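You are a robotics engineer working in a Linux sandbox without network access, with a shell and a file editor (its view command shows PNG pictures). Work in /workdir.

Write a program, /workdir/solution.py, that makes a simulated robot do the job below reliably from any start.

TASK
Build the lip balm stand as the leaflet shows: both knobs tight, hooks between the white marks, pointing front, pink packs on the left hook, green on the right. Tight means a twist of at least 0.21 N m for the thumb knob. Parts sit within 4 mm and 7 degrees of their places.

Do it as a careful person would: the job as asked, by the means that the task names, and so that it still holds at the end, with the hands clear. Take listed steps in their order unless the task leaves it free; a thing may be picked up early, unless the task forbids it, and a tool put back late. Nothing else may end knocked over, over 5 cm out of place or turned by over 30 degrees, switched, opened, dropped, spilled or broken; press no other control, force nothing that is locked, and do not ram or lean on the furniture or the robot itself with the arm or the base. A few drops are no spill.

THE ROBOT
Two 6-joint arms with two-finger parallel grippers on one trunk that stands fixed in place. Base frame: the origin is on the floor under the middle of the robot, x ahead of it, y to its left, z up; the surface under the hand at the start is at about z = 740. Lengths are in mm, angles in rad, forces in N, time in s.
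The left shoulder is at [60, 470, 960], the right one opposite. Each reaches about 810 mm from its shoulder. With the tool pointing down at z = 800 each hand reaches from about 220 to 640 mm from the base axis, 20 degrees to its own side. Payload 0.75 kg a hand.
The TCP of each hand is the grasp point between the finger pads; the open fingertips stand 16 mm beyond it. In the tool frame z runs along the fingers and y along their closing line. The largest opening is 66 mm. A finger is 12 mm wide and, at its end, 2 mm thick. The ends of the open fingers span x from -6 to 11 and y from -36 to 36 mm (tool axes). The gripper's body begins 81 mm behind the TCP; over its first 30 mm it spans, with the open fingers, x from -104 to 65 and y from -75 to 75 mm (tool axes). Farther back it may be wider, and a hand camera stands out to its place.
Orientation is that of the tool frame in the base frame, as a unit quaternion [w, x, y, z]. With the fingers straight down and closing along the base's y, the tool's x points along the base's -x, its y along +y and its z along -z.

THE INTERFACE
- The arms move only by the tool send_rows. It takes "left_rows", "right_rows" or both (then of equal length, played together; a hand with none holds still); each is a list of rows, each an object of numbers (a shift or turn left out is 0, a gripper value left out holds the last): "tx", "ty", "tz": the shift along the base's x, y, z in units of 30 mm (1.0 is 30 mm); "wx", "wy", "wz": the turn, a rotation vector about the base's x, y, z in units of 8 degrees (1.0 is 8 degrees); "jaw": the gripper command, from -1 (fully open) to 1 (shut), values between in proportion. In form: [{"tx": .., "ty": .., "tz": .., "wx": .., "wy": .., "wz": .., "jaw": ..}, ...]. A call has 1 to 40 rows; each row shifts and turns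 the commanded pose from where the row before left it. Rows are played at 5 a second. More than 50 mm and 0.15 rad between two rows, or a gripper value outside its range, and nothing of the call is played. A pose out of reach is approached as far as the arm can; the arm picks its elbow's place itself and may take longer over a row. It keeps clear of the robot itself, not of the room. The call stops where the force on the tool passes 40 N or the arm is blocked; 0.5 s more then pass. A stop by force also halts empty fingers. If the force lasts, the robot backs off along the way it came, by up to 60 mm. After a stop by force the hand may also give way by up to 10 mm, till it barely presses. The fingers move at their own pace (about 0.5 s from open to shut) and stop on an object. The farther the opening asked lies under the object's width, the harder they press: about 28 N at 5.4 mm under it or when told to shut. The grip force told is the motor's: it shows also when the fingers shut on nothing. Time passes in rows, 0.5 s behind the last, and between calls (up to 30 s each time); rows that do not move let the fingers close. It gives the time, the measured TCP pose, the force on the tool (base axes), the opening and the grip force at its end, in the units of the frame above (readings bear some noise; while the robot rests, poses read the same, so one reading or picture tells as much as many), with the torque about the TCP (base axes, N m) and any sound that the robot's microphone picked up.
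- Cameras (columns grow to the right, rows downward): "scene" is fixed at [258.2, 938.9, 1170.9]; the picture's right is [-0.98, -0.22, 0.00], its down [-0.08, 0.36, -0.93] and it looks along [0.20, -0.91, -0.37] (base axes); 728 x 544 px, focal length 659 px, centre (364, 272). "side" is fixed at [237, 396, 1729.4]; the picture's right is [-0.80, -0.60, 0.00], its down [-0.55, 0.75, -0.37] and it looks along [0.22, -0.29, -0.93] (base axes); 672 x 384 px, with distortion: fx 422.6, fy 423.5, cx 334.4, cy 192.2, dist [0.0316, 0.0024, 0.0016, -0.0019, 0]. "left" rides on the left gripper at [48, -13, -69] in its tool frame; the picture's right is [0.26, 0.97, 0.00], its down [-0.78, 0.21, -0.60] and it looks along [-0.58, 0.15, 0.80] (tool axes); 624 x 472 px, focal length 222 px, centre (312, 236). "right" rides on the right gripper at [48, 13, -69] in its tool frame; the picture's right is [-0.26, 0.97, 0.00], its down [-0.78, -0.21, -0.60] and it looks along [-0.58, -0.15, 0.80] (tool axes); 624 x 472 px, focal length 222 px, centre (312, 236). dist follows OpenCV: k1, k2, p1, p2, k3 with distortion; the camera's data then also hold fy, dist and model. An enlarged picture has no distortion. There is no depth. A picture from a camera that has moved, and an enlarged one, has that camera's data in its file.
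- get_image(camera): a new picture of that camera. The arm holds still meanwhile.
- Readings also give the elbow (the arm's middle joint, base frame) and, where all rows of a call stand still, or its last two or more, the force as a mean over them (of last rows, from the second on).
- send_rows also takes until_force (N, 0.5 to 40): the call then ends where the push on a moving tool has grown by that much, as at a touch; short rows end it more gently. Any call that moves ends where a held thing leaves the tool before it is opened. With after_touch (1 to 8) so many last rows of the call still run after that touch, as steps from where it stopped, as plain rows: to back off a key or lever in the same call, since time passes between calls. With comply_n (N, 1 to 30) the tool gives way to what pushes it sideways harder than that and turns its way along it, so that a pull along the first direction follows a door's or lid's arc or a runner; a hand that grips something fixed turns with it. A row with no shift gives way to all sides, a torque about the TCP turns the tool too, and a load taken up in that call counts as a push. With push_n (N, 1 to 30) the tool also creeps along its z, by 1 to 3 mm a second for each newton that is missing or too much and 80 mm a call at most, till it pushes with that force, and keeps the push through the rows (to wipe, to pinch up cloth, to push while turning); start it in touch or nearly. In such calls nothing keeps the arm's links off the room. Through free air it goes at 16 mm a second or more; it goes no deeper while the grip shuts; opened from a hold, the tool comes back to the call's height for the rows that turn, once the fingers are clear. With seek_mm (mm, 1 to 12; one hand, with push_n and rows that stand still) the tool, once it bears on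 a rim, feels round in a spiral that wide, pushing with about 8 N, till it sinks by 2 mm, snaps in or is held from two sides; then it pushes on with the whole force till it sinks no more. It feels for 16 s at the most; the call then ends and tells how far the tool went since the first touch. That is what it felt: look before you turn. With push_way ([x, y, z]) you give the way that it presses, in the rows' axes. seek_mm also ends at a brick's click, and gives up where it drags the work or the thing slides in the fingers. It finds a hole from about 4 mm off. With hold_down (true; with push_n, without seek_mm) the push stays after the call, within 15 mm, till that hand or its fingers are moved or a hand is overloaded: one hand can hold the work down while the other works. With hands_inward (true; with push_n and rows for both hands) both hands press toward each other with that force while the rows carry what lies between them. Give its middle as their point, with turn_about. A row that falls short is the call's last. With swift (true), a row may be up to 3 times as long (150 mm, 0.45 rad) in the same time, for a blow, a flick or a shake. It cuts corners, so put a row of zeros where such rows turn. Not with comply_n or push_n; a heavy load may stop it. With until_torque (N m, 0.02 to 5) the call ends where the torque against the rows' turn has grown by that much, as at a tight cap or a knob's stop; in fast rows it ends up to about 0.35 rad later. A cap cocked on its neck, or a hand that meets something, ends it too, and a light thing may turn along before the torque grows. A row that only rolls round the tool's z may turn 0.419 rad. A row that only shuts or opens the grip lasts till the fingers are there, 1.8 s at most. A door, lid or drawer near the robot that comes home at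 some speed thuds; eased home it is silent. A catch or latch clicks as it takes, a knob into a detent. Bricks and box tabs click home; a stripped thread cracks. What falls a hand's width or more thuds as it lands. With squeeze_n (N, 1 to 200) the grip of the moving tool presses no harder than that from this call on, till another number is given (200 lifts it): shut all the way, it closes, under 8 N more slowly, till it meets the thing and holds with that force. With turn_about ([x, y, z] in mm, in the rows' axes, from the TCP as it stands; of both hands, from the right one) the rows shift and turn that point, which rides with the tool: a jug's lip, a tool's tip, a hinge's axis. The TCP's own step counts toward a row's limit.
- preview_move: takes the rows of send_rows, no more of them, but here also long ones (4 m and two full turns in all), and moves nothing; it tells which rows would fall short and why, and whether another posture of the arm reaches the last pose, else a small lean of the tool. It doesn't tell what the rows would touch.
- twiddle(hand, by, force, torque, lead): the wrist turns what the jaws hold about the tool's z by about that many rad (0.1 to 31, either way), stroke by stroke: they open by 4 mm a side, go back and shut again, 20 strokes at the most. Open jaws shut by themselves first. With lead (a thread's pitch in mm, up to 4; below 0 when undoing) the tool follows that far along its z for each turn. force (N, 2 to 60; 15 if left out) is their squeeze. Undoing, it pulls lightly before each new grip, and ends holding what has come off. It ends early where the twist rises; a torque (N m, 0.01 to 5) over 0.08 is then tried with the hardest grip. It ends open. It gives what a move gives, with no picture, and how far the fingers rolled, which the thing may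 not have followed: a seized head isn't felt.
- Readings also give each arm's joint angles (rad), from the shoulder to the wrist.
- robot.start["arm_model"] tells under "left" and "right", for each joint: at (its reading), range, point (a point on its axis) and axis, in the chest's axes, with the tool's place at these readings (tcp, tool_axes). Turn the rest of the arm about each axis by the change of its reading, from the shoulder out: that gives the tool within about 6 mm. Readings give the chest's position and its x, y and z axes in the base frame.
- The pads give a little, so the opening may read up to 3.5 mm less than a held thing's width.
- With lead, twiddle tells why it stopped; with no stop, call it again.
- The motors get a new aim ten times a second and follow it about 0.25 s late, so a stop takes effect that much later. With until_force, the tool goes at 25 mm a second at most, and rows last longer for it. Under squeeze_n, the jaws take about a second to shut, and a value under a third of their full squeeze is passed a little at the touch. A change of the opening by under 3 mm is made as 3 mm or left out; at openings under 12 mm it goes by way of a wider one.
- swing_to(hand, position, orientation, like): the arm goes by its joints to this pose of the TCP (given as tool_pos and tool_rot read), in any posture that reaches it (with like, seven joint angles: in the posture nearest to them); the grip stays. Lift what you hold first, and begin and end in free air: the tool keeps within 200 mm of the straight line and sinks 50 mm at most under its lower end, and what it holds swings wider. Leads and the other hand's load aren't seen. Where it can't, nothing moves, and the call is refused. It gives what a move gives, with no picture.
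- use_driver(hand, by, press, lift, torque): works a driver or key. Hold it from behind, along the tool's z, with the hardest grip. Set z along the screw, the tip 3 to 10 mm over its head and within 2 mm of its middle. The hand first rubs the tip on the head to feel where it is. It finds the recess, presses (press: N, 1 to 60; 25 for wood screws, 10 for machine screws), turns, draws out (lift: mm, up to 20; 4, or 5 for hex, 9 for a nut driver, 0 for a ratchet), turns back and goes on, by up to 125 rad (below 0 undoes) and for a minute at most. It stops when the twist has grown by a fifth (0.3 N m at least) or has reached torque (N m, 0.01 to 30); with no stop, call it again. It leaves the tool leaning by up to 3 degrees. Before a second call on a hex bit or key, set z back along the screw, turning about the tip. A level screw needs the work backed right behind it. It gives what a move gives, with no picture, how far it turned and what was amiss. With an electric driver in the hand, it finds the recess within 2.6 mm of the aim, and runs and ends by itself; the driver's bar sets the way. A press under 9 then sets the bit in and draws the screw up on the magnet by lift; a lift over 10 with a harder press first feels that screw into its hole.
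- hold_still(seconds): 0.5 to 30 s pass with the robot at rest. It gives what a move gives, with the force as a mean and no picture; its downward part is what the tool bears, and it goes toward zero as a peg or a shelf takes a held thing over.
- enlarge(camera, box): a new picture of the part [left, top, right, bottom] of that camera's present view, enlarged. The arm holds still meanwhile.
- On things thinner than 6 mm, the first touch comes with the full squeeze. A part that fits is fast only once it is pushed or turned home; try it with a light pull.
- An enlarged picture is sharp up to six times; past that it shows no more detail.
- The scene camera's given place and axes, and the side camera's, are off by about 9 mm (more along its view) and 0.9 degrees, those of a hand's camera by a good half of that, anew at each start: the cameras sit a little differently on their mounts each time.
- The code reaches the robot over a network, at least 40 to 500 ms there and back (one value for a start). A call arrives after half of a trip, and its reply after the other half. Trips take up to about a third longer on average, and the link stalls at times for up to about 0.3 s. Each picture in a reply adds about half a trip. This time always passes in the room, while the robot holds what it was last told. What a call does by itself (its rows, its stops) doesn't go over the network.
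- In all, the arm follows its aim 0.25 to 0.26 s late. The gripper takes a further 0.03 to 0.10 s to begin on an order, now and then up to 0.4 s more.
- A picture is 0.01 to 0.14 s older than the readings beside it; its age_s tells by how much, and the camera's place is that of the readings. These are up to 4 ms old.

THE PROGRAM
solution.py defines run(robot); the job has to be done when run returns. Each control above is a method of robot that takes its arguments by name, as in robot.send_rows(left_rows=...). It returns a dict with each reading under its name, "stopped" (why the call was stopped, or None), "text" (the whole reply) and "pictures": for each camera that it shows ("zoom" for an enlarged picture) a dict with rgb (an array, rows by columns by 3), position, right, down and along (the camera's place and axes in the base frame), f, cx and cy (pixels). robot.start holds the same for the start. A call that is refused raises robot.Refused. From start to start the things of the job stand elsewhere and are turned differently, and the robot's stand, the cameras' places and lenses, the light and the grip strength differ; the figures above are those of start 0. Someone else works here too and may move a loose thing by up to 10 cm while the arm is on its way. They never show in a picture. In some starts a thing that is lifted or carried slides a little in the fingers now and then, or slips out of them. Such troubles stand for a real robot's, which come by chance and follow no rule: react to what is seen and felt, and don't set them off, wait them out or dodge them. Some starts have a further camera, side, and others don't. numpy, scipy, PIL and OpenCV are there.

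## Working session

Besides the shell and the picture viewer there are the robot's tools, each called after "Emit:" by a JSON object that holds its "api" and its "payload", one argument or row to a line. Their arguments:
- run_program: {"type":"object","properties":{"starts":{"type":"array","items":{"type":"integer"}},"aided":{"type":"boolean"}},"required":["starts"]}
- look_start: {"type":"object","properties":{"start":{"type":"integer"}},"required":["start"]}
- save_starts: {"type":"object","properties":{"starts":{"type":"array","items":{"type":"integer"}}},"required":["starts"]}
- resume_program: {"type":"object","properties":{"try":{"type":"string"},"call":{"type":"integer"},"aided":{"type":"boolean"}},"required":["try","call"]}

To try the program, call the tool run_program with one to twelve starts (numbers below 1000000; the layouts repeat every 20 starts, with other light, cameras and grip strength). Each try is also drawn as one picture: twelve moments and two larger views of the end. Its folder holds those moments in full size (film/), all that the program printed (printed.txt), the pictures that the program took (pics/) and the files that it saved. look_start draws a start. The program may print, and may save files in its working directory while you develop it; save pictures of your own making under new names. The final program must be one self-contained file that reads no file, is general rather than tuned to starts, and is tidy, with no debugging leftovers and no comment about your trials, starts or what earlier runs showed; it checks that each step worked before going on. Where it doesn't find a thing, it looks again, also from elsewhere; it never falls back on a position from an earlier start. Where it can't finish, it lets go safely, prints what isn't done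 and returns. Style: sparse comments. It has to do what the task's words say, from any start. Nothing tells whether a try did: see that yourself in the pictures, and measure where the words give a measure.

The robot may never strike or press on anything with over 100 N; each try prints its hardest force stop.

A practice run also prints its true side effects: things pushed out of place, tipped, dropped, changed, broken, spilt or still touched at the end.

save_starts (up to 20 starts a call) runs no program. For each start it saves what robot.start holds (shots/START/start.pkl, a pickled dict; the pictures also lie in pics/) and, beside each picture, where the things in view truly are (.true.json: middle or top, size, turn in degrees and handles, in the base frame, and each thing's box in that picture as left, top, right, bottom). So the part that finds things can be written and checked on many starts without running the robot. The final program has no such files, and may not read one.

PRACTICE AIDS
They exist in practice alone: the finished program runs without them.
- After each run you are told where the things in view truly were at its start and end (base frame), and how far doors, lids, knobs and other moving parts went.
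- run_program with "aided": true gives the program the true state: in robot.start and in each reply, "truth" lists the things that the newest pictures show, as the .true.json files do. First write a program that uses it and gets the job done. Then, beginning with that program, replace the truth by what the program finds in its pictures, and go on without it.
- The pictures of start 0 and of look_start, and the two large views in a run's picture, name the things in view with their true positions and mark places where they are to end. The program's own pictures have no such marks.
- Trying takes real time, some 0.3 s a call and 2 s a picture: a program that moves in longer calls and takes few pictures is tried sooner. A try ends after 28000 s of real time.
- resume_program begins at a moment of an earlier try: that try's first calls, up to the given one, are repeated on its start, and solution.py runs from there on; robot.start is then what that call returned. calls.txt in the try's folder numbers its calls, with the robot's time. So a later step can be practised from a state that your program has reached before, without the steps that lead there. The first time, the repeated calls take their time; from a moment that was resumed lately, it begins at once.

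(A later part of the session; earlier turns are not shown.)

```bash
cd /workdir; cat src/e_arm.py | head -c 29000
```

```text
import heapq
from d_vision import *

# ---------------------------------------------------------------- the arms

# Balls (x, y, z, radius) that fill a finger, with y from its tip's inner edge, and the rest of the hand.
FINGER_BALLS = np.array([[x, (16 - z) * 0.094 + r, z, r] for z, r, xs in [
    (15, 1.1, (-0.5, 3.6, 7.8)), (11, 1.8, (-1.3, 3.3, 7.9)), (5.5, 2.8, (-2.2, 3, 8)), (-2, 4.1, (-3.5, 2.3, 8.2)),
    (-12, 5.9, (-5, 1.6, 8.4)), (-24, 8, (-7, 8.6)), (-38, 11, (-9, 14)), (-52, 12.5, (-13, 2, 17)), (-68, 13, (-9, 10))]
    for x in xs])
HAND_BALLS = np.array(
    [[x, y, -90, 14] for x in (-10, 10) for y in np.linspace(-63, 63, 7)]
    + [[x, y, z, 6] for x in (-17, 17) for y in (-71, 71) for z in (-83, -97)]
    + [[x, y, -97, 12] for x in (-22, 23) for y in (-30, 0, 30)]
    + [[57, 0, -83, 16], [36, 0, -88, 9], [-6, 0, -120, 30], [-48, 0, -125, 16]]
    + [[x, y, z, 23] for x, z in ((-94, -115), (-74, -124)) for y in (-6, 6)]
    + [[0, 0, -160, 36], [0, 0, -200, 38]], float) + [0, 0, 0, 4]
LIMB_RADIUS = 42.0
PAD = np.array([3.4, 0, 11])
# For each joint: the lead that overcomes its friction, its give per N m, its sag per N m of weight and its play.
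BAND = np.array([1.5, 20, 7.5, 2, 3, 2.5]) / 1000
GIVE = np.array([23, 3.8, 4.4, 12.8, 27, 96]) / 1000
SAG = np.array([0, -2.7, -1.9, -8, -6.5, 0]) / 1000
PLAY = np.array([0.8, 0.8, 1.2, 2, 2, 2]) / 1000
DRIFT, WANDER = np.array([1.5, 4, 3.5, 2.5, 3, 3.5]) / 1000, np.array([1, 2.3, 2.4, 2, 3, 2]) / 1000


def hand_shape(side):
    s = Shape()
    s.box([-34, -77, -103], [36, 77, -77], weight=0)
    s.box([52, side * 14 - 14, -98], [73, side * 14 + 14, -76], weight=0)
    s.box([-115, -24, -142], [-30, 24, -95], weight=0)
    s.box([-35, -28, -230], [28, 28, -100], weight=0)
    return s.finish()


class Arm:
    """One arm. Postures are joint readings; the belief holds how its base and joints truly differ from them."""

    def __init__(self, world, hand):
        self.world, self.belief, self.hand = world, world.belief, hand
        start = world.robot.start
        self.chain, self.side = Chain(start, hand), -1 if hand == "left" else 1
        self.shape = hand_shape(self.side)
        self.base = Body(self.belief)
        self.base.place(None, shift(self.chain.shoulder), [7, 5, 1.5, 0.003, 0.003, 0.005])
        self.offsets, self.play = self.belief.grow(6), self.belief.grow(6)
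        self.belief.reset(self.offsets, np.diag(np.square([0.008, 0.006, 0.008, 0.04, 0.04, 0.04])))
        self.q = np.full(6, 99.0)
        self.read(start)
        self.camera = Camera(self.belief, start, hand, self)
        self.load, self.hold, self.ahead, self.servo = None, None, [], Belief()
        self.slip, self.bias, self.band = (self.servo.grow(6) for _ in range(3))
        self.servo.reset(self.band, np.diag((0.2 * BAND) ** 2))
        self.resume(0.003)

    def read(self, reply):
        # The joints are told more coarsely than the tool's place.
        q = np.array(reply[self.hand + "_joint angles"])[Chain.JOINTS]
        M, J = self.chain.jacobian(q)
        fine = J[:3].T @ np.linalg.solve(J[:3] @ J[:3].T + 4e4 * np.eye(3), reply[self.hand + "_tool_pos"] - M[:3, 3])
        last, self.q, self.width = self.q, q + fine, reply[self.hand + "_width"]
        self.twist = -np.array(reply[self.hand + "_torque"]) @ M[:3, 2]
        self.belief.fade(self.play, np.exp(-np.abs(self.q - last).max() / 0.6), PLAY)

    def errors(self, x=None):
        x = self.belief.x if x is None else x
        return nudge(self.base.local, x[self.base.part]) @ inverse(self.base.local), x[self.offsets] + x[self.play]

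    def state(self, x):
        base, offsets = self.errors(x)
        M, by_joint = self.chain.jacobian(self.q + offsets)
        J = np.zeros((6, len(x)))
        J[:, self.base.part] = lever(M[:3, 3] - self.chain.shoulder)
        J[:, self.offsets] = J[:, self.play] = by_joint
        return base @ M, J

    def pose_at(self, Q, x=None):
        base, offsets = self.errors(x)
        return base @ self.chain.pose(Q + offsets)

    @property
    def pose(self):
        return self.pose_at(self.q)

    def solve(self, M):
        base, offsets = self.errors()
        return self.chain.solve(inverse(base) @ M) - offsets

    def finger_balls(self, width):
        return np.concatenate([FINGER_BALLS * [1, s, 1, 1] + [0, s * width / 2, 0, 0] for s in (-1, 1)])

    def hand_balls(self, width):
        body = HAND_BALLS.copy()
        body[body[:, 0] > 30, 1] = 14 * self.side
        return body if width is None else np.r_[self.finger_balls(width), body]

    def limbs(self, Q):
        """Shoulder, elbow and wrist."""
        base, offsets = self.errors()
        links = self.chain.links(Q + offsets, 3)
        elbow, wrist = apply(base @ links[1], self.chain.elbow), apply(base @ links[2], self.chain.wrist)
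        return self.chain.shoulder + 0 * elbow, elbow, wrist

    def limb_balls(self, Q):
        shoulder, elbow, wrist = (p[..., None, :] for p in self.limbs(Q))
        t = np.linspace(0.16, 1, 7)[:, None]
        limb = np.concatenate([wrist + t * (elbow - wrist), elbow + t * (shoulder - elbow)], -2)
        return np.concatenate([limb, np.full(limb.shape[:-1] + (1,), LIMB_RADIUS)], -1)

    def balls(self, Q, width):
        """Balls that fill the arm, the hand and its load."""
        hand = np.r_[self.hand_balls(width), self.world.load_balls(self)]
        return np.concatenate([moved_balls(self.pose_at(Q), hand), self.limb_balls(Q)], -2)

    def solids(self, x):
        """What of this arm may hide things from a camera."""
        M, joints = self.pose_at(self.q, x), self.limbs(self.q)
        out = carried(self.shape.solids, M)
        for s, name in ((-1, "fingera"), (1, "fingerb")):
            out += carried(SHAPES[name].solids, M @ shift(0, s * self.width / 2, 0))
        for a, b in zip(joints, joints[1:]):
            planes = np.c_[np.r_[np.eye(3), -np.eye(3)], [-32, -32, -norm(b - a) - 25, -32, -32, -25]]
            out += carried([planes], facing(b - a, np.cross(Z, b - a), a))
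        return out

    def sag(self, q):
        """How far the command has to lie beyond the joints for them to bear the arm's weight."""
        links = np.array(self.chain.links(q))
        axes = (links[:, :3, :3] @ self.chain.axes[:, :, None])[..., 0]
        points = (links[:, :3, :3] @ self.chain.points[:, :, None])[..., 0] + links[:, :3, 3]
        masses = [(5.4, points[2], 2), (5.4, points[4], 3), (9.1, apply(links[5] @ self.chain.home, [-9, 0, -110]), 6)]
        return SAG * sum(weight * (np.cross(p - points, -Z) * axes).sum(1) * (np.arange(6) < joints) / 1000
                         for weight, p, joints in masses)

    def send(self, aims, width=None, **options):
        rows = []
        for aim in aims:
            for step in between(self.aim, aim, 49, 0.44 if options.get("swift") else 0.148):
                d = gap(self.aim, step) / np.repeat([30, 8 * DEG], 3)
                rows.append(dict(zip(("tx", "ty", "tz", "wx", "wy", "wz"), map(float, d))))
                self.aim = step
        if width is not None:
            rows = [dict(row, jaw=float(1 - np.clip(width, 0, 66) / 33)) for row in rows]
        for k in range(0, len(rows), 40):
            reply = self.world.call("send_rows", **{self.hand + "_rows": rows[k:k + 40]}, **options)
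            stopped = reply["stopped"] or "out of reach" in reply["text"]
            if stopped:
                self.resume()
            if self.load and ("left the tool" in (reply["stopped"] or "") or self.width < 0.45 * self.hold.width - 0.3):
                part, self.load = self.load, None
                part.place(None, part.pose, np.zeros(6))
                raise Missing(part, "has slipped out")
            if stopped:
                return False
        return True

    def by_slip(self):
        """How the joints' targets change with a shift of the commanded pose and a turn in its own axes."""
        M, J = self.chain.jacobian(self.q)
        return np.linalg.solve(J, block_diag(np.eye(3), M[:3, :3]))

    def resume(self, doubt=0.012):
        """The robot doesn't tell its commanded pose; at the start and after a stop it is reckoned from the joints."""
        self.aim, self.sense, self.learnt = self.chain.pose(self.q + self.sag(self.q)), np.zeros(6), self.q
        A = np.linalg.inv(self.by_slip())
        self.servo.reset(self.slip, A @ np.diag((0.6 * BAND + doubt) ** 2) @ A.T)
        self.servo.reset(self.bias, np.diag(DRIFT ** 2))

    def learn(self):
        """Corrects that reckoning, and the leads, from where the joints have come to rest in free air."""
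        servo, moved = self.servo, self.q - self.learnt
        servo.fade(self.bias, np.exp(-np.abs(moved).max() / 0.3), DRIFT)
        servo.P[self.bias, self.bias] += np.diag((0.4 * DRIFT) ** 2)
        A = np.c_[-self.by_slip(), np.eye(6), np.diag(self.sense)]
        noise = np.diag(WANDER ** 2 + (0.5 * BAND) ** 2 * (self.sense == 0))
        miss, spread = self.chain.solve(self.aim) - self.lead(self.q), A @ servo.P @ A.T + noise
        gain = servo.P @ A.T @ np.linalg.inv(spread + noise * max(0, miss @ np.linalg.solve(spread, miss) / 8 - 1))
        servo.x, servo.P = servo.x + gain @ miss, servo.P - gain @ A @ servo.P
        slip, self.learnt = servo.x[self.slip].copy(), self.q
        self.aim, servo.x[self.slip] = nudge(self.aim, np.r_[slip[:3], self.aim[:3, :3] @ slip[3:]]), 0

    def lead(self, q):
        return q + self.sag(q) + self.servo.x[self.bias] + (BAND + self.servo.x[self.band]) * self.sense

    def drive(self, path, width=None, force=0 * Z, point=PAD, **options):
        """Goes through these postures, leading each joint by its friction and by its share of a force at point."""
        aims, last = [], self.q
        for q, F in zip(path, np.broadcast_to(force, (len(path), 3))):
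            moving = np.abs(q - last) > 0.001
            self.sense, last = np.where(moving, np.sign(q - last), self.sense), np.where(moving, q, last)
            M, J = self.chain.jacobian(q)
            wrench = np.r_[F, np.cross(M[:3, :3] @ point, F)]
            aims.append(self.chain.pose(self.lead(q) + GIVE * (J.T @ wrench) / 1000))
        return self.send(aims, width, **options)

    def line(self, M, step=8.0, **options):
        path = self.solve(np.array(between(self.pose, M, step, step / 200)))
        if not self.chain.follows(np.r_[[self.q], path]):
            raise Trouble("the straight way is out of reach")
        self.world.make_room(self, path)
        return self.drive(path, **options)

    def settle(self, M, point=PAD, tolerance=1.0, rounds=3):
        """Brings the hand to M in free air, judged at this point of the tool's frame."""
        if norm(gap(self.pose, M) * np.repeat([1, 100], 3)) > 7:
            self.line(M, 6)
        for _ in range(rounds):
            miss, q = gap(self.pose @ shift(point), M @ shift(point)), self.solve(M)
            if norm(miss[:3]) < tolerance and norm(miss[3:]) < tolerance / 70:
                break
            self.learnt = self.q
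            self.drive([q, q])
            self.learn()

    def grip(self, width, **options):
        self.send([self.aim] * 3, width, **options)

    def spaced(self, corners, step):
        """Postures along straight joint moves through corners, at most step mm of the hand's way apart."""
        out = [corners[0]]
        for a, b in zip(corners, corners[1:]):
            M = self.chain.pose(np.linspace(a, b, 9))
            way = max(max(norm(d[:3]), 300 * norm(d[3:])) for d in map(gap, M, M[1:]))
            out += list(np.linspace(a, b, int(8 * way / step) + 2)[1:])
        return np.array(out)

    def paced(self, corners, clearance):
        """One posture for each row: slow at the corners and near things, fast in the open."""
        path = []
        for ends in zip(corners, corners[1:]):
            Q = self.spaced(ends, 5)
            k, last = 0, len(Q) - 1
            speed = np.clip(0.15 * clearance(Q) + 1, 1.5, 6 if self.load else 8.5)
            speed[[0, -1]] = 1.5
            away = np.abs(np.arange(len(Q)) - np.arange(len(Q))[:, None])
            speed = np.sqrt(speed ** 2 + 4 * away).min(1)
            while k < last:
                k = min(last, k + speed[int(k)])
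                path.append(Q[0] + (Q[-1] - Q[0]) * k / last)
        return path


def moved_balls(M, balls):
    centres = apply(M, balls[:, :3])
    return np.concatenate([centres, np.broadcast_to(balls[:, 3:], centres.shape[:-1] + (1,))], -1)


def ball_gap(a, b):
    """The least distance between two sets of balls, for each set in a."""
    pa, pb = a[..., :3].astype(np.float32), np.swapaxes(b[..., :3], -1, -2).astype(np.float32)
    square = (pa * pa).sum(-1)[..., None] + (pb * pb).sum(-2)[..., None, :] - 2 * pa @ pb
    return ((np.sqrt(np.maximum(square, 0)) - b[..., None, :, 3].astype(np.float32)).min(-1) - a[..., 3]).min(-1)


def block_gap(balls, blocks):
    """The least distance from the table and the blocks, for each set of balls; 60 stands for more."""
    flat = balls.reshape(-1, 4).astype(np.float32)
    least = np.minimum(flat[:, 2] - TABLE, 60 + flat[:, 3])
    points, low, high = np.ascontiguousarray(flat[:, :3].T), flat[:, :3].min(0) - 100, flat[:, :3].max(0) + 100
    for pose, half in blocks:
        extent = np.abs(pose[:3, :3]) @ half
        if (pose[:3, 3] + extent > low).all() and (pose[:3, 3] - extent < high).all():
            back = inverse(pose)[:3].astype(np.float32)
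            d = np.abs(back[:, :3] @ points + back[:, 3:]) - half[:, None].astype(np.float32)
            inside = np.minimum(d.max(0), 0)
            np.maximum(d, 0, out=d)
            least = np.minimum(least, np.sqrt((d * d).sum(0)) + inside)
    return (least - flat[:, 3]).reshape(balls.shape[:-1]).min(-1)


def route(arm, start, goal, clearance, margin=22.0):
    """A way in joint space that keeps the margin, or as much of it as its ends have; None if there is none."""
    ends, rng = np.array([start, goal]), np.random.default_rng(0)
    have, poses = clearance(ends) - 1.5, arm.pose_at(ends)
    probes = np.array([[0, 0, 0], [0, 120, -90], [-120, 0, -90.0]])

    def free(Q):
        away = norm(apply(arm.pose_at(Q), probes)[:, None] - apply(poses, probes)).max(-1)
        return clearance(Q) >= np.minimum(margin, (have + 0.15 * np.maximum(away - 10, 0)).min(1))

    if free(arm.spaced(ends, 14)).all():
        return ends
    near = [shift(0, 0, up) @ M @ shift(0, 0, -back) for M in poses for up in (0, 40, 100, 180) for back in (0, 40, 100)]
    mixed = start + rng.uniform(-0.1, 1.1, (260, 6)) * (goal - start) + rng.normal(0, 0.25, (260, 6)) - [0, 0.15, 0, 0, 0, 0]
    nodes = np.r_[arm.solve(np.array(near)), mixed]
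    nodes = nodes[arm.chain.slack(nodes) > 0]
    nodes = np.r_[ends, nodes[free(nodes)]] if len(nodes) else ends
    cost = norm((nodes[:, None] - nodes) * [500, 500, 350, 170, 200, 150])
    queue, before, checks = [(0.0, 0.0, 0, 0)], {}, 0
    while queue and 1 not in before and checks < 900:
        _, spent, node, parent = heapq.heappop(queue)
        if node in before:
            continue
        checks += 1
        if node == parent or free(arm.spaced(nodes[[parent, node]], 14)).all():
            before[node] = parent
            for other in set(range(len(nodes))) - set(before):
                total = spent + cost[node, other] + 30
                heapq.heappush(queue, (total + 1.5 * cost[other, 1] - 1e4 * (other == 1), total, other, node))
    if 1 not in before:
        return None
    chain = [1]
    while chain[-1]:
        chain.append(before[chain[-1]])
    return nodes[chain[::-1]]
```

```bash
cd /workdir; cat src/f_world.py
```

```text
from e_arm import *

# ---------------------------------------------------------------- the world and looking at it

BACK, LIFT = shift(0, 0, -45), shift(0, 0, 45)
LYING = np.array([1, 1, 0.05, 0.0004, 0.0004, 0.015])
IN_HAND = np.array([1.5, 0.5, 2.5, 0.025, 0.05, 0.025])
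SLIP = np.array([2.5, 0.2, 2.5, 0.008, 0.08, 0.008])
TRUNK = shift(0, 0, TABLE), np.array([170, 800, 90])
UNSEEN = [(shift(0, 0, TABLE), np.array([900, 900, 145])), (shift(800, 0, TABLE), np.array([190, 900, 330])),
          (shift(500, 850, TABLE), np.array([300, 230, 230]))]


def outline(*bodies):
    return np.concatenate([apply(body.pose, body.shape.corners) for body in bodies])


def around(point, size):
    return point + size * CUBE


def tolerance(across, up, tilt, turn):
    return [across, across, up, tilt * DEG, tilt * DEG, turn * DEG]


class World:
    """The arms, the things that have been located and those that are lost."""

    def __init__(self, robot):
        self.robot, self.belief, self.things = robot, Belief(), []
        self.arms = [Arm(self, hand) for hand in HANDS]
        self.scene = Camera(self.belief, robot.start, "scene")
        self.fingers = [Body(self.belief, kind) for kind in ("fingera", "fingerb")]
        self.lost = [Body(self.belief, kind) for kind in NAMES for _ in range(1 + (kind in ("knob", "post", "hook", *PACKS)))]
        self.room, self.random = [TRUNK, *UNSEEN], np.random.default_rng(0)

    def call(self, name, **arguments):
        try:
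            reply = getattr(self.robot, name)(**arguments)
        except self.robot.Refused as refusal:
            for arm in self.arms:
                arm.resume()
            raise Trouble(str(refusal))
        if "left_joint angles" in reply:
            for arm in self.arms:
                arm.read(reply)
        return reply

    def other(self, arm):
        return self.arms[arm is self.arms[0]]

    def nearest(self, point):
        """The empty hand that is best placed to look at this point."""
        return min(self.arms, key=lambda arm: norm(arm.chain.shoulder - point) + 1e4 * bool(arm.load))

    def all(self, *kinds):
        return [body for body in self.things if body.kind in kinds]

    def members(self, body):
        """The body and all that it carries."""
        return [body] + [member for thing in self.things if thing.parent is body for member in self.members(thing)]

    def admit(self, body):
        self.lost.remove(body)
        self.things.append(body)

    def forget(self, body):
        """The foot and the block only ever slide, and take along what they carry."""
        for member in [body] if body.kind in ("foot", "block") else self.members(body):
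            self.things.remove(member)
            self.lost.append(member)

    def furnish(self):
        """Marks what is to be kept clear of: the leaning leaflets, the things beyond the rack and the shirts."""
        self.room = [TRUNK, *UNSEEN]
        if len(self.all("rack", "foot", "block")) == 3:
            rack = self.all("rack")[0].pose[:3, 3]
            leaflets = shift(rack[0] + 172, rack[1], TABLE) @ spin(30 * DEG * Y) @ shift(100, 0, 150)
            self.room = [TRUNK, (leaflets, np.array([100, 560, 170])), (shift(rack + 280 * Y), np.array([300, 220, 220])),
                         (shift(450, -680, TABLE), np.array([300, 250, 80]))]

    # ---- keeping clear

    def blocks(self, skip=()):
        out = list(self.room)
        for body in self.things:
            if body not in skip and body.parent not in self.arms:
                M = body.pose
                out += [(M @ pose, half) for pose, half in body.shape.blocks]
        return out

    def load_balls(self, arm):
        return moved_balls(arm.load.seat, arm.load.shape.balls) if arm.load else np.zeros((0, 4))

    def clearance(self, arm, width, skip=(), alone=False, load=True):
        """A function that tells how much room the arm has in postures Q."""
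        blocks, other = self.blocks(skip), self.other(arm)
        hand = np.r_[arm.hand_balls(width), self.load_balls(arm)[:None if load else 0]]
        far = hand[(hand[:, 2] > -140) & ((np.arange(len(hand)) % 3 == 0) | (hand[:, 3] > 9))]
        others = np.r_[moved_balls(other.pose, other.hand_balls(other.width)), other.limb_balls(other.q)]
        if other.load and other.load not in skip:
            others = np.r_[others, moved_balls(other.pose, self.load_balls(other))]

        def room(Q):
            M, limb = arm.pose_at(Q), arm.limb_balls(Q)
            balls = np.concatenate([moved_balls(M, hand), limb[:, :-2]], 1)
            least = np.minimum(block_gap(balls, blocks), ball_gap(moved_balls(M, far), limb[:, 1:]) + 30)
            return least if alone else np.minimum(least, ball_gap(balls, others) - 4)
        return room

    def travel(self, arm, goal, width=None):
        """Takes the arm to a posture by a free way; the other arm makes room if it has to."""
        for attempt in range(4):
            room = self.clearance(arm, max(arm.width, width or 0))
            alone = self.clearance(arm, max(arm.width, width or 0), alone=True)(goal[None])[0]
            way = room(goal[None])[0] >= min(alone, 12) - 1 or attempt
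            way = route(arm, arm.q, goal, room, 28 if attempt < 2 else 14) if way else None
            if way is None:
                self.park(self.other(arm))
                continue
            if arm.load:
                arm.load.loosen(SLIP)
            if not arm.drive(arm.paced(way, room), width):
                raise Trouble("the %s arm was stopped on its way" % arm.hand)
            arm.learn()
            return
        raise Trouble("no free way for the %s arm" % arm.hand)

    def make_room(self, arm, path):
        """Sends the other arm away if it stands near this path."""
        other = self.other(arm)
        if ball_gap(arm.balls(path, arm.width), other.balls(other.q, other.width)).min() < 10:
            self.park(other)

    def park(self, arm):
        """Takes an empty hand up and aside."""
        rest = arm.solve(facing(-Z, Y, [270, -arm.side * 350, 1090]))
        if arm.load or np.abs(arm.q - rest).max() < 0.15:
            return
        for margin in (28, 8, 8):
            room = self.clearance(arm, arm.width)
            way = route(arm, arm.q, rest, room, margin)
            if way is not None and arm.drive(arm.paced(way, room)):
                return
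            self.shy(arm)
        raise Trouble("the %s arm can't withdraw" % arm.hand)

    def shy(self, arm):
        """Makes the short move that gains the most room."""
        ends = np.clip(arm.q + self.random.normal(0, 0.1, (200, 6)), arm.chain.low, arm.chain.high)
        ways = np.linspace(arm.q, ends, 9, axis=1)[:, 1:]
        room = self.clearance(arm, arm.width)(ways.reshape(-1, 6)).reshape(len(ways), -1)
        arm.drive(ways[np.argmax(np.minimum(room, 25).sum(1) + 20 * room.min(1))])

    def retreat(self, arm):
        """Draws the open hand back along its fingers, as far as the arm reaches."""
        path = np.r_[[arm.q], arm.solve(np.array(between(arm.pose, arm.pose @ BACK, 7)))]
        reached = max([k for k in range(2, len(path) + 1) if arm.chain.follows(path[:k])], default=1)
        if reached > 1:
            self.make_room(arm, path[1:reached])
            arm.drive(path[1:reached])
        if reached < 5:
            self.shy(arm)

    # ---- looking

    def cover(self, body, x):
        out = [solid for arm in self.arms for solid in arm.solids(x)]
        for thing in self.things:
            if thing is not body:
                out += carried(thing.shape.solids, thing.state(x)[0] if thing.parent else nudge(thing.local, x[thing.part]))
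        return out

    def snap(self, camera, points, margin=15.0):
        box, lens = camera.lens.framing(points, margin)
        if lens.f > 1.1 * camera.lens.f:
            return Picture(self.call("enlarge", camera=camera.name, box=[int(v) for v in box])["pictures"]["zoom"], camera)
        return Picture(self.call("get_image", camera=camera.name)["pictures"][camera.name], camera)

    def fit(self, picture, body):
        """Matches the body in the picture: True if it is there, False if not, None if the picture can't tell."""
        match, held = Match(self.belief, [(picture, body)], self.cover).run(), body.parent in self.arms
        if match.count < 14:
            return None
        for times, enough in ((2.5, 0.8 if held else 0.6), (6, 0.5)):
            if match.quality < enough:
                kept = self.belief.P.copy()
                body.loosen(np.minimum(times * (SLIP if held else body.sigmas), np.repeat([15, 0.25], 3)))
                wide = Match(self.belief, [(picture, body)], self.cover).run()
                if wide.quality > max(0.5, match.quality + 0.08) and wide.count >= max(14, 0.6 * match.count):
                    match = wide
                else:
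                    self.belief.P = kept
        if match.quality < 0.38:
            return False
        match.accept()
        return True

    def look(self, camera, bodies, points):
        picture = self.snap(camera, points)
        return {body: self.fit(picture, body) for body in bodies}

    def gauge_fingers(self, arm):
        """Finds where the hand's camera sits from the fingers that it sees."""
        for width in (36, 64):
            arm.grip(width)
            picture = self.snap(arm.camera, apply(arm.pose, [[0, -width / 2, 10], [0, width / 2, 10], [0, 0, -15]]), 22)
            for finger, side in zip(self.fingers, (-1, 1)):
                finger.place(arm, shift(0, side * arm.width / 2, 0), [0.2, 0.4, 0.2, 0.001, 0.001, 0.001])
            match = Match(self.belief, [(picture, finger) for finger in self.fingers], lambda body, x: []).run()
            if match.quality > 0.5:
                match.accept()

    def doubt(self, a, b, point, tolerances):
        """The derivative by the state of how a lies against b at point, in units of the tolerances."""
        (A, Ja), (B, Jb) = a.state(self.belief.x), b.state(self.belief.x)
        J = (lever(point - A[:3, 3]) @ Ja - lever(point - B[:3, 3]) @ Jb) / np.array(tolerances)[:, None]
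        return J

    def promise(self, lens, bodies, J):
        """The doubt that a picture through this lens would leave."""
        match = Match(self.belief, [(lens, body) for body in bodies], self.cover)
        information = np.eye(len(match.z))
        for m in match.sample(match.z):
            if len(m.edge) >= 14:
                information += (m.across.T * (0.6 * m.credit / m.sigma ** 2)) @ m.across
        gain = J @ match.basis
        return np.trace(J @ self.belief.P @ J.T - gain @ (np.eye(len(match.z)) - np.linalg.inv(information)) @ gain.T)

    def viewpoints(self, arm, points, tried, count=14, steep=(0.05, 1.2)):
        """Free postures from which the arm's camera sees most of these points."""
        n, centre = 1500, points.mean(0)
        azimuth, rise = self.random.uniform(0, 2 * np.pi, n), self.random.uniform(*steep, n)
        ways = np.c_[np.cos(azimuth) * np.cos(rise), np.sin(azimuth) * np.cos(rise), np.sin(rise)]
        near = max(170, 1.5 * norm(points - centre).max())
        distance = self.random.uniform(near, near + 230, n)
        eyes = centre + ways * distance[:, None]
        down = unit(np.cross(ways, self.random.normal(size=(n, 3))))
        C = np.tile(np.eye(4), (n, 1, 1))
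        C[:, :3] = np.stack([np.cross(down, -ways), down, -ways, eyes], -1)
        Q = arm.solve(C @ spin(-0.4 * X) @ inverse(arm.camera.seat))
        fresh = np.min([1 - ways @ unit(eye - centre) for eye in tried] + [np.ones(n)], 0) > 0.04
        order = np.flatnonzero((arm.chain.slack(Q) > 0.12) & fresh)[:160]
        other = self.other(arm)
        if len(order):
            order = order[self.clearance(arm, arm.width)(Q[order]) > 25]
        if len(order):
            swept = other.balls(np.array([other.q, *other.ahead]), other.width)[:, ::2].reshape(-1, 4)
            order = order[ball_gap(arm.balls(Q[order], arm.width)[:, ::2], swept) > 25]
        solids = other.solids(self.belief.x) + [s for b in self.all("rack") for s in carried(b.shape.solids, b.pose)]
        cost = [hidden(points, eyes[k], solids).mean() + distance[k] / 900 + np.abs(Q[k] - arm.q).max() / 12 for k in order]
        chosen = []
        for k in order[np.argsort(cost)]:
            if len(chosen) < count and all(ways[k] @ ways[j] < 0.96 for j in chosen):
                chosen.append(k)
        return Q[chosen]

    def best_view(self, arm, bodies, points, J, tried, **options):
        now, scores = arm.q, []
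        candidates = self.viewpoints(arm, points, tried, **options)
        for arm.q in candidates:
            left = self.promise(arm.camera.lens.framing(points, 15)[1], bodies, J)
            scores.append(np.log(left) + 0.08 * np.abs(arm.q - now).max())
        arm.q = now
        return candidates[np.argmin(scores)] if scores else None

    def survey(self, a, b, points, tolerances, watcher, moves=3, also=()):
        """Looks, and moves the watcher to look again, till it is known how a lies against b."""
        bodies = [body for body in (*also, b, a) if body not in self.arms]
        cameras, tried, votes = [self.scene] + [arm.camera for arm in self.arms], [], {body: [] for body in bodies}

        def there(body):
            return 2 * votes[body].count(True) > max(0, votes[body].count(False) - 1)

        for move in range(moves + 1):
            J = self.doubt(a, b, points.mean(0), tolerances)
            while cameras:
                now = np.trace(J @ self.belief.P @ J.T)
                left = [self.promise(camera.lens.framing(points, 15)[1], bodies, J) for camera in cameras]
                if there(a) and (now < 1 or min(left) > 0.93 * now):
                    break
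                camera = cameras.pop(int(np.argmin(left)))
                for body, seen in self.look(camera, bodies, points).items():
                    votes[body].append(seen)
                tried.append(camera.pose[:3, 3])
            known = there(a) and np.trace(J @ self.belief.P @ J.T) < 1
            if move == moves or not watcher or known or votes[a].count(False) >= 4:
                break
            goal = self.best_view(watcher, bodies, points, J, tried)
            if goal is None:
                break
            self.travel(watcher, goal)
            cameras = [watcher.camera]
        if b in votes and not there(b) and votes[b].count(False) >= 2:
            raise Missing(b)
        if not there(a):
            raise Missing(a)
```

```bash
cd /workdir; cat src/g_plan.py
```

```text
from collections import namedtuple
from f_world import *

# ---------------------------------------------------------------- choosing grasps

FOOT_RIM, FOOT_GYRATION = oblong(118, 77) + 8 * Z, 95.0
HANDY, ALOFT = frame(rotation(-90 * DEG * Z), [450, 140, TABLE]), shift(0, 0, 1e3)
KNOB_GRIP, STROKE_STEP, LEAD, BLISTER = 12.5 * Z, 0.135, 1.25 / (2 * np.pi), 24


def resting(kind, *turns):
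    """The poses in which a part, turned by these degrees about y and then x, lies on the plane z = 0."""
    shape, out = SHAPES[kind], []
    for about_y, about_x in turns:
        M = spin(about_x * DEG * X) @ spin(about_y * DEG * Y) @ shift(-shape.middle)
        out.append(shift(0, 0, -apply(M, shape.corners)[:, 2].min()) @ M)
    return out


RESTS = {kind: resting(kind, *turns) for kind, turns in dict(
    rack=[(0, 0)], foot=[(0, 0)], block=[(0, 0)], post=[(0, 90)], bar=[(0, 0), (0, 90)], knob=[(0, 0), (0, 180), (0, 90)],
    hook=[(90, 6), (-90, 6), (0, 8), (180, 0)], pink=[(0, 90), (0, -90)], green=[(0, 90), (0, -90)]).items()}


Grip = namedtuple("Grip", "pose width entry span cost loose")
Grip.__doc__ = """The tool's pose in a part's frame and the opening, while it holds and as it comes; a price, and a further
one for mounting the part with it."""


def grips(points, closing, approach, pitches, width, cost, loose=0.0):
    out = []
    for point, pitch, flip in itertools.product(points, pitches, (1, -1)):
        pose = facing(rotation(closing * pitch * DEG) @ approach, flip * closing, point) @ shift(-PAD)
        out.append(Grip(pose, width, pose, width, cost(np.array(point), abs(pitch)), loose))
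    return out


def post_grips():
    """A post that lies close to something tall is taken askew; it rolls flat against the pads."""
    out, places = [], np.outer([45, 75, 100, 125, 150, 175], Z)
    for closing, approach in [(X, Y), (X, -Y), (Y, X), (Y, -X)]:
        def price(point, pitch):
            return abs(point[2] - 110) / 60 + pitch / 60
        out += grips(places, closing, approach, range(-60, 61, 15), 16, price)
        for roll in np.array([-24, -14, 14, 24]) * DEG:
            for grip in grips(places[:4] - 12 * abs(roll) * approach, closing, approach, range(-45, 46, 15), 16, price):
                out.append(grip._replace(entry=spin(roll * Z) @ grip.pose, span=round(16 + 12 * abs(roll)), cost=grip.cost + 6 * abs(roll)))
    return out


def all_grips(kind):
    ring = range(-165, 181, 15)
    if kind == "post":
        return post_grips()
    if kind == "bar":
        points = [(x, 0, 10) for x in (-60, -30, 0, 30, 60)]
        return (grips(points, Y, -Z, ring, 6, lambda p, a: abs(p[0]) / 25 + a / 120)
                + grips(points, Z, Y, ring, 20, lambda p, a: abs(p[0]) / 25 + 1.5))
    if kind == "knob":
        round_ = sum((grips([KNOB_GRIP], rotation(Z * a * DEG) @ X, -Z, ring, 30, lambda p, a: a / 40) for a in range(0, 180, 15)), [])
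        return [grip._replace(pose=grip.pose @ shift(PAD * X), entry=grip.pose @ shift(PAD * X)) for grip in round_]
    if kind == "hook":
        out = grips([(0, 0, -1), (-9, 0, -5), (9, 0, -5)], Y, -Z, range(-105, 106, 15), 12, lambda p, a: abs(p[0]) / 15)
        for depth, roll in itertools.product((24, 45, 68), range(-90, 90, 15)):
            out += grips([rod_point(depth)], rotation(Y * roll * DEG) @ X, Y, ring, 4, lambda p, a: 0.6 + depth / 60 + abs(roll) / 90,
                         14 if depth < 30 else np.inf)
        return out
    points = [(s * x, 0, z) for s in (-1, 1) for x, z in ((16, 104), (16, 87), (20, 55), (20, 28))] + [(0, 0, 7), (0, 0, 86)]
    out = grips(points, Y, -Z, ring, 2, lambda p, a: 0.6 * (p[2] < 80))
    for side in (-1, 1):
        out += grips([(0, side * 8, z) for z in (35, 55)], X, -side * Y, range(-45, 46, 15), BLISTER, lambda p, a: 6 + a / 60, 4)
    return out


def stacked(grips):
    return Grip(*(np.array(values) for values in zip(*grips)))


def pick(grips, k):
    return Grip(*(values[k] for values in grips))


def fitting_grips(arm, kind):
    """The grips at which only the pads meet the part."""
    grips = stacked(all_grips(kind))
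    blocks, good = [(ALOFT @ pose, half) for pose, half in SHAPES[kind].blocks], np.zeros(len(grips.pose), bool)
    for width in set(grips.width):
        k = grips.width == width
        good[k] = block_gap(moved_balls(ALOFT @ grips.pose[k], arm.hand_balls(width + 6)), blocks) > 1.4
    return pick(grips, good)


Plan = namedtuple("Plan", "cost arm grip meeting second", defaults=(None, None))


class Planner:
    def __init__(self, world):
        self.world = world
        self.grips = {kind: fitting_grips(world.arms[0], kind) for kind in ("post", "bar", "knob", "hook", *PACKS)}

    def shun(self, kind, grip):
        """Makes a grip that has failed dearer, and those like it."""
        grips = self.grips[kind]
        grips.cost[np.abs((grips.entry - grip.entry) * [1, 1, 1, 0.01]).max((1, 2)) < 0.3] += 1.5

    def price(self, arm, tools, widths, skip, spare=6.0, least=0.8):
        """What it costs the arm to go along each row of tool poses; infinite where it has less than the least room."""
        Q = arm.solve(tools)
        slack = arm.chain.slack(Q).min(1) + 0.085 * (least < 0)
        smooth = np.abs(np.diff(Q, axis=1)).max((1, 2)) < 0.9
        cost, blocks = np.full(len(tools), np.inf), self.world.blocks(skip)
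        body = self.world.clearance(arm, None, skip, alone=True, load=False)
        for width in set(widths):
            k = np.flatnonzero((slack > 0.05) & smooth & (widths == width))
            if len(k):
                fingers = block_gap(moved_balls(tools[k], arm.finger_balls(width + spare)), blocks).min(1)
                k, fingers = k[fingers > least], fingers[fingers > least]
            if len(k):
                room = body(Q[k].reshape(-1, 6)).reshape(len(k), -1).min(1)
                cost[k] = np.where(room > least, 8 / (np.abs(room) + 3) + 1.5 / (np.abs(fingers) + 0.5) + 0.12 / slack[k], np.inf)
        return cost

    def allows(self, arm, tool, width, part):
        """Whether a pose that sight has corrected is still about possible."""
        return np.isfinite(self.price(arm, np.array([[tool, tool]]), np.array([width]), self.world.members(part), 0, -4)[0])

    def taking(self, arm, part, grips):
        at = part.pose @ grips.entry
        return self.price(arm, np.stack([at @ BACK, at @ shift(0, 0, -20), at, LIFT @ at], 1), grips.span, [part])

    def putting(self, arm, part, ways, grips):
        """For each grip the price of the best of the ways, and that way's number."""
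        costs = []
        for way in ways:
            tools = np.array(way) @ grips.pose[:, None]
            costs.append(self.price(arm, np.concatenate([tools, tools[:, -1:] @ BACK], 1), grips.width, [part]))
        return np.min(costs, 0) + grips.loose, np.argmin(costs, 0)

    def meeting(self, giver, taker, part, given, taken):
        """Where the part can pass from one hand to the other with these grips: a price and the part's pose."""
        world, n = self.world, 1500
        H = np.tile(np.eye(4), (n, 1, 1))
        H[:, :3, :3] = Rotation.from_quat(world.random.normal(size=(n, 4))).as_matrix()
        H[:, :3, 3] = world.random.uniform([270, -230, 880], [480, 230, 1130], (n, 3)) - H[:, :3, :3] @ part.shape.middle
        Q = [arm.solve(np.stack([H @ grip.pose @ BACK, H @ grip.pose], 1)) for arm, grip in ((giver, given), (taker, taken))]
        slack = np.minimum(giver.chain.slack(Q[0]), taker.chain.slack(Q[1])).min(1)
        slack[np.abs(np.diff(np.concatenate(Q, 2), axis=1)).max((1, 2)) > 0.6] = 0
        k = np.argsort(-slack)[:50]
        k = k[slack[k] > 0.12]
        if not len(k):
            return np.inf, None
        a, b = Q[0][k, 1], Q[1][k, 1]
        rooms = [world.clearance(arm, 30, [part], alone=True, load=False)(q) for arm, q in ((giver, a), (taker, b))]
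        rooms += [block_gap(moved_balls(H[k], part.shape.balls), world.blocks([part])),
                  ball_gap(giver.limb_balls(a), taker.limb_balls(b)),
                  ball_gap(moved_balls(H[k], part.shape.balls), np.concatenate([giver.limb_balls(a), taker.limb_balls(b)], 1))]
        room = np.min(rooms, 0)
        cost = np.where(room > 20, 20 / np.maximum(room, 1) + 0.15 / slack[k], np.inf)
        return cost.min(), H[k[cost.argmin()]]

    def passing(self, giver, part, given, first, second):
        """The cheapest change of hands, from the grips given at the prices first to any grip at the prices second."""
        taker, grips, pairs, plans = self.world.other(giver), self.grips[part.kind], [], []
        second = np.where(grips.span == grips.width, second, np.inf)
        options = [[k for k in np.argsort(cost)[:150] if np.isfinite(cost[k])] for cost in (first, second)]
        if not all(options):
            return None
        theirs = np.array([np.concatenate([moved_balls(grips.pose[j] @ shift(0, 0, back), taker.hand_balls(grips.width[j] + 14))
                                           for back in (0, -25)]) for j in options[1]])
        for i in options[0]:
            room = ball_gap(theirs, moved_balls(given.pose[i], giver.hand_balls(given.width[i] + 10)))
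            opposed = grips.pose[options[1], :3, 2] @ given.pose[i, :3, 2]
            pairs += [(first[i] + second[j] + 25 / r + max(0, o), i, j) for j, r, o in zip(options[1], room, opposed) if r > 6]
        for cost, i, j in sorted(pairs)[:40]:
            if len(plans) < 4:
                extra, pose = self.meeting(giver, taker, part, pick(given, i), pick(grips, j))
                plans += [Plan(cost + extra + 2.5, giver, pick(given, i), pose, pick(grips, j))] * bool(np.isfinite(extra))
        return min(plans, key=lambda plan: plan.cost, default=None)

    def held(self, part):
        pose, width = inverse(part.seat), max(part.parent.width, 0)
        return stacked([Grip(pose, width, pose, width, 0.0, part.parent.hold.loose)])

    def plan(self, part, ways):
        """How to get the part into a hand that can take it along one of the ways; None if there is no way."""
        world, grips, plans = self.world, self.grips[part.kind], []
        puts = {arm: self.putting(arm, part, ways, grips)[0] + grips.cost for arm in world.arms}
        if part.parent in world.arms:
            given = self.held(part)
            plans.append(Plan(self.putting(part.parent, part, ways, given)[0][0], part.parent, pick(given, 0)))
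            takes = {part.parent: np.zeros(1)}
        else:
            given, takes = grips, {arm: self.taking(arm, part, grips) for arm in world.arms}
            for arm in world.arms:
                k = np.argmin(takes[arm] + puts[arm])
                plans.append(Plan((takes[arm] + puts[arm])[k], arm, pick(grips, k)))
        for arm in takes:
            first, second = takes[arm] + given.cost * 0.7, puts[world.other(arm)]
            if first.min() + second.min() + 3.5 < min(plan.cost for plan in plans):
                plans += filter(None, [self.passing(arm, part, given, first, second)])
        for arm in takes:
            # The other hand can hold the part while this one changes its grip.
            if np.isfinite(puts[arm]).any() and not np.isfinite([plan.cost for plan in plans]).any():
                second = grips.cost + 8 + world.random.uniform(0, 2, len(grips.cost))
                plans += filter(None, [self.passing(arm, part, given, takes[arm] + given.cost * 0.7, second)])
        best = min(plans, key=lambda plan: plan.cost)
        return best if np.isfinite(best.cost) else None

    def shifting(self, part, goal):
        """The hand and the grip for sliding a mounted part to a pose near by; None if there is none."""
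        grips = self.grips[part.kind]
        here, there = part.pose @ grips.pose, goal @ grips.pose
        tools = np.stack([here @ BACK, here @ shift(0, 0, -20), here, there, there @ BACK], 1)
        costs = np.array([self.price(arm, tools, grips.width, [part]) for arm in self.world.arms]) + grips.cost + grips.loose
        hand, k = np.unravel_index(costs.argmin(), costs.shape)
        return Plan(costs[hand, k], self.world.arms[hand], pick(grips, k)) if np.isfinite(costs[hand, k]) else None

    def reaches(self, place, foot):
        """Whether some hand can serve the place with the foot where it is."""
        grips = self.grips[place.kind]
        ways = place.ways(foot.pose)
        if place.kind == "knob" and self.stroke(place.part, foot.pose @ place.nominal)[0] is None:
            return False
        return any((self.putting(arm, None, ways, grips)[0] < 5).sum() >= 3 for arm in self.world.arms)

    def drag(self, foot):
        """The pull at a socket or post that brings the foot nearest to facing the robot: hand, fork and the foot's poses."""
        world, stand, options = self.world, self.world.members(foot), []
        rim = np.linspace(FOOT_RIM, np.roll(FOOT_RIM, -1, 0), 16).reshape(-1, 3) @ np.eye(3, 4)
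        blocks = [(ALOFT @ pose, half) for pose, half in world.blocks(stand)]

        def room(M):
            return block_gap(moved_balls(ALOFT @ M, rim), blocks)

        def awkwardness(M):
            d = gap(M, HANDY)
            return np.hypot(norm(d[:2]) / 100, d[5] / 0.8)

        least, now = min(15, room(foot.pose) - 1), awkwardness(foot.pose)
        for side, way in itertools.product((-1, 1), unit(circle(1, 16))):
            pin, poses = np.array([side * SOCKET_X, STAND_Y, 32]), [foot.pose]
            pin[2] += 30 * any(post.seat[0, 3] * side > 0 for post in stand if post.kind == "post")
            turn = np.cross(pin, way) * Z / FOOT_GYRATION ** 2
            step = nudge(np.eye(4), np.r_[way, turn] * 10 / norm(way + np.cross(turn, pin)))
            while len(poses) < 11 and room(poses[-1] @ step) > least:
                poses.append(poses[-1] @ step)
                if len(poses) in (5, 7, 9, 11) and awkwardness(poses[-1]) < now - 0.1:
                    options.append((awkwardness(poses[-1]), pin, way, np.array(poses)))
        for _, pin, way, poses in sorted(options, key=lambda option: option[0]):
            forks = stacked(grips([pin], way, -Z, range(-80, 81, 10), 30 if pin[2] > 48 else 40, lambda p, a: 0))
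            along = np.concatenate([poses[::2] @ forks.pose[:, None], (poses[-1] @ forks.pose @ BACK)[:, None]], 1)
            costs = [self.price(arm, np.stack([along[:, 0] @ BACK, along[:, 0]], 1), forks.width, [], 12)
                     + self.price(arm, along, forks.width, stand, 25) for arm in world.arms]
            hand, k = np.unravel_index(np.argmin(costs), np.shape(costs))
            if costs[hand][k] < 3.5:
                return world.arms[hand], pick(forks, k), poses
        return None

    def berth(self, part):
        """A pose just over a free spot of the table, lying if possible, where the hand can let go of the part."""
        world, poses, costs = self.world, [], []
        level = frame(part.pose[:3, :3]) @ shift(-part.shape.middle)
        level = shift(0, 0, -apply(level, part.shape.corners)[:, 2].min()) @ level
        x, rests = world.all("rack")[0].pose[0, 3], [rest @ spin(k * np.pi / 2 * Z * (part.kind == "post")) for rest in RESTS[part.kind] for k in range(4)]
        for rest in (rests + [level] * 4) * (600 // (len(rests) + 4)):
            at = world.random.uniform([x - 130, -420, TABLE + 1], [x + 100, 300, TABLE + 1])
            poses.append(shift(at) @ spin(world.random.uniform(0, 2 * np.pi) * Z) @ rest)
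            costs.append(10.0 * (rest is level))
        poses, arm = np.array(poses), part.parent
        room = block_gap(moved_balls(ALOFT @ poses, part.shape.balls), [(ALOFT @ M, half) for M, half in world.blocks([part])])
        tools = poses @ inverse(part.seat)
        costs += self.price(arm, np.stack([LIFT @ tools, tools, tools @ BACK], 1), np.full(len(poses), arm.width), [part])
        costs += np.where(room > 8, 60 / np.maximum(room, 1), np.inf)
        return poses[costs.argmin()] if np.isfinite(costs.min()) else None

    def stroke(self, knob, pose):
        """The hand and its poses, in the frame of the knob at pose, for the best clockwise stroke."""
        best = 0, None, None
        for arm, pitch in ((a, p) for p in sorted(range(-70, 71, 10), key=abs) for a in self.world.arms):
            grip = facing(rotation(X * pitch * DEG) @ -Z, X, KNOB_GRIP) @ shift(-PAD * [0.4, 0, 1])
            grips = np.array([spin(-Z * STROKE_STEP * k) @ grip for k in range(100)])
            tools, run = pose @ grips, 0
            ways = np.stack([tools @ shift(0, 0, -25), tools], 1)
            free = self.price(arm, ways, np.full(100, 31), [knob], 12) < 3.2
            smooth = np.r_[False, np.abs(np.diff(arm.solve(tools), axis=0)).max(1) < 0.33]
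            for k in range(100):
                run = free[k] * (run * smooth[k] + 1)
                score = run / (1 + abs(pitch) / 40)
                if run >= 5 and score > best[0]:
                    best = score, arm, grips[k + 1 - run:k + 1]
            if best[0] > 35:
                break
        return best[1:]


# ---------------------------------------------------------------- where the parts go

Fit = namedtuple("Fit", "pivot sigmas stray limits")
Fit.__doc__ = "How a part sits: about which of its points, how exactly as a rule and after a mishap, and how far off it may be."
HUNG = Fit(HOLE, [1.5, 2, 0.7, 0.05, 0.03, 0.06], [0, 8, 0, 0.03, 0.03, 0.1], [3.5, 2.8, 3, 10 * DEG, 6 * DEG, 5.5 * DEG])
FITS = dict(post=Fit(20 * Z, [0.3, 0.3, 1, 0.012, 0.012, 0.02], [0, 0, 5, 0, 0, 0], [3, 3, 3.5, 0.07, 0.07, 0.2]),
            bar=Fit(0 * Z, [2, 2, 1, 0.01, 0.01, 0.012], [0, 0, 6, 0, 0.05, 0], [8, 8, 3.5, 0.1, 0.04, 0.1]),
            knob=Fit(0 * Z, [0.3, 0.3, 1.5, 0.01, 0.01, 0.001], [0, 0, 3, 0, 0, 0], None),
            hook=Fit(0 * Z, [1.5, 0.2, 1.5, 0.03, 0.01, 0.01], [6, 0, 1, 0, 0, 0], [2.6, 3, 3, 0.1, 0.1, 0.1]),
            pink=HUNG, green=HUNG)


class Place:
    """A part's seat in the frame of the place that carries it, and the way in; turns counts its like-looking turns."""

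    def __init__(self, name, kind, on, seat, way, turns=1):
        self.name, self.kind, self.on, self.seat, self.way, self.turns = name, kind, on, seat, np.array(way), turns
        self.under, self.fit = on.nominal if on else np.eye(4), FITS.get(kind)
        self.nominal, self.part, self.done, self.corrections = self.under @ seat, None, False, 0

    def turn(self, k):
        return spin(Z * 2 * np.pi * k / self.turns)

    def ways(self, foot):
        return [foot @ self.under @ self.way @ self.turn(k) for k in range(self.turns)]


def leaflet_steps():
    """The foot's place, and the places of each step. The foot's front is -y, its left -x."""
    def lowered(name, kind, on, point, heights, turns):
        return Place(name, kind, on, shift(point), [shift(point + h * Z) for h in heights], turns)

    def hung(row, colour, hook, depth):
        way = [shift(rod_point(y) - HOLE) for y in (25 - ROD_TIP[1], -ROD_TIP[1], -ROD_KNEE[1], depth)]
        return Place("%s %s pack" % (row, colour), colour, hook, shift(0, 0, -3.9) @ way[-1], way)

    sides = (("left", -1), ("right", 1))
    foot = Place("foot", "foot", None, np.eye(4), [])
    posts = [lowered(name + " post", "post", foot, [s * SOCKET_X, STAND_Y, FLOOR_Z], (73, 48, 0), 4) for name, s in sides]
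    bar = lowered("cross bar", "bar", foot, [0, STAND_Y, SHOULDER_Z], (67, 42, 0), 2)
    knobs = [lowered(name + " knob", "knob", post, [0, 0, BAR_Z - FLOOR_Z], (47, 22, 8), 5) for (name, _), post in zip(sides, posts)]
    hooks = [lowered(name + " hook", "hook", bar, [s * HOOK_X, 0, 20], (48, 23, 0), 1) for name, s in sides]
    rows = [[hung(row, colour, hook, depth) for colour, hook in zip(PACKS, hooks)] for row, depth in (("rear", 28), ("front", 58))]
    return foot, [posts, [bar], knobs, hooks] + rows
```

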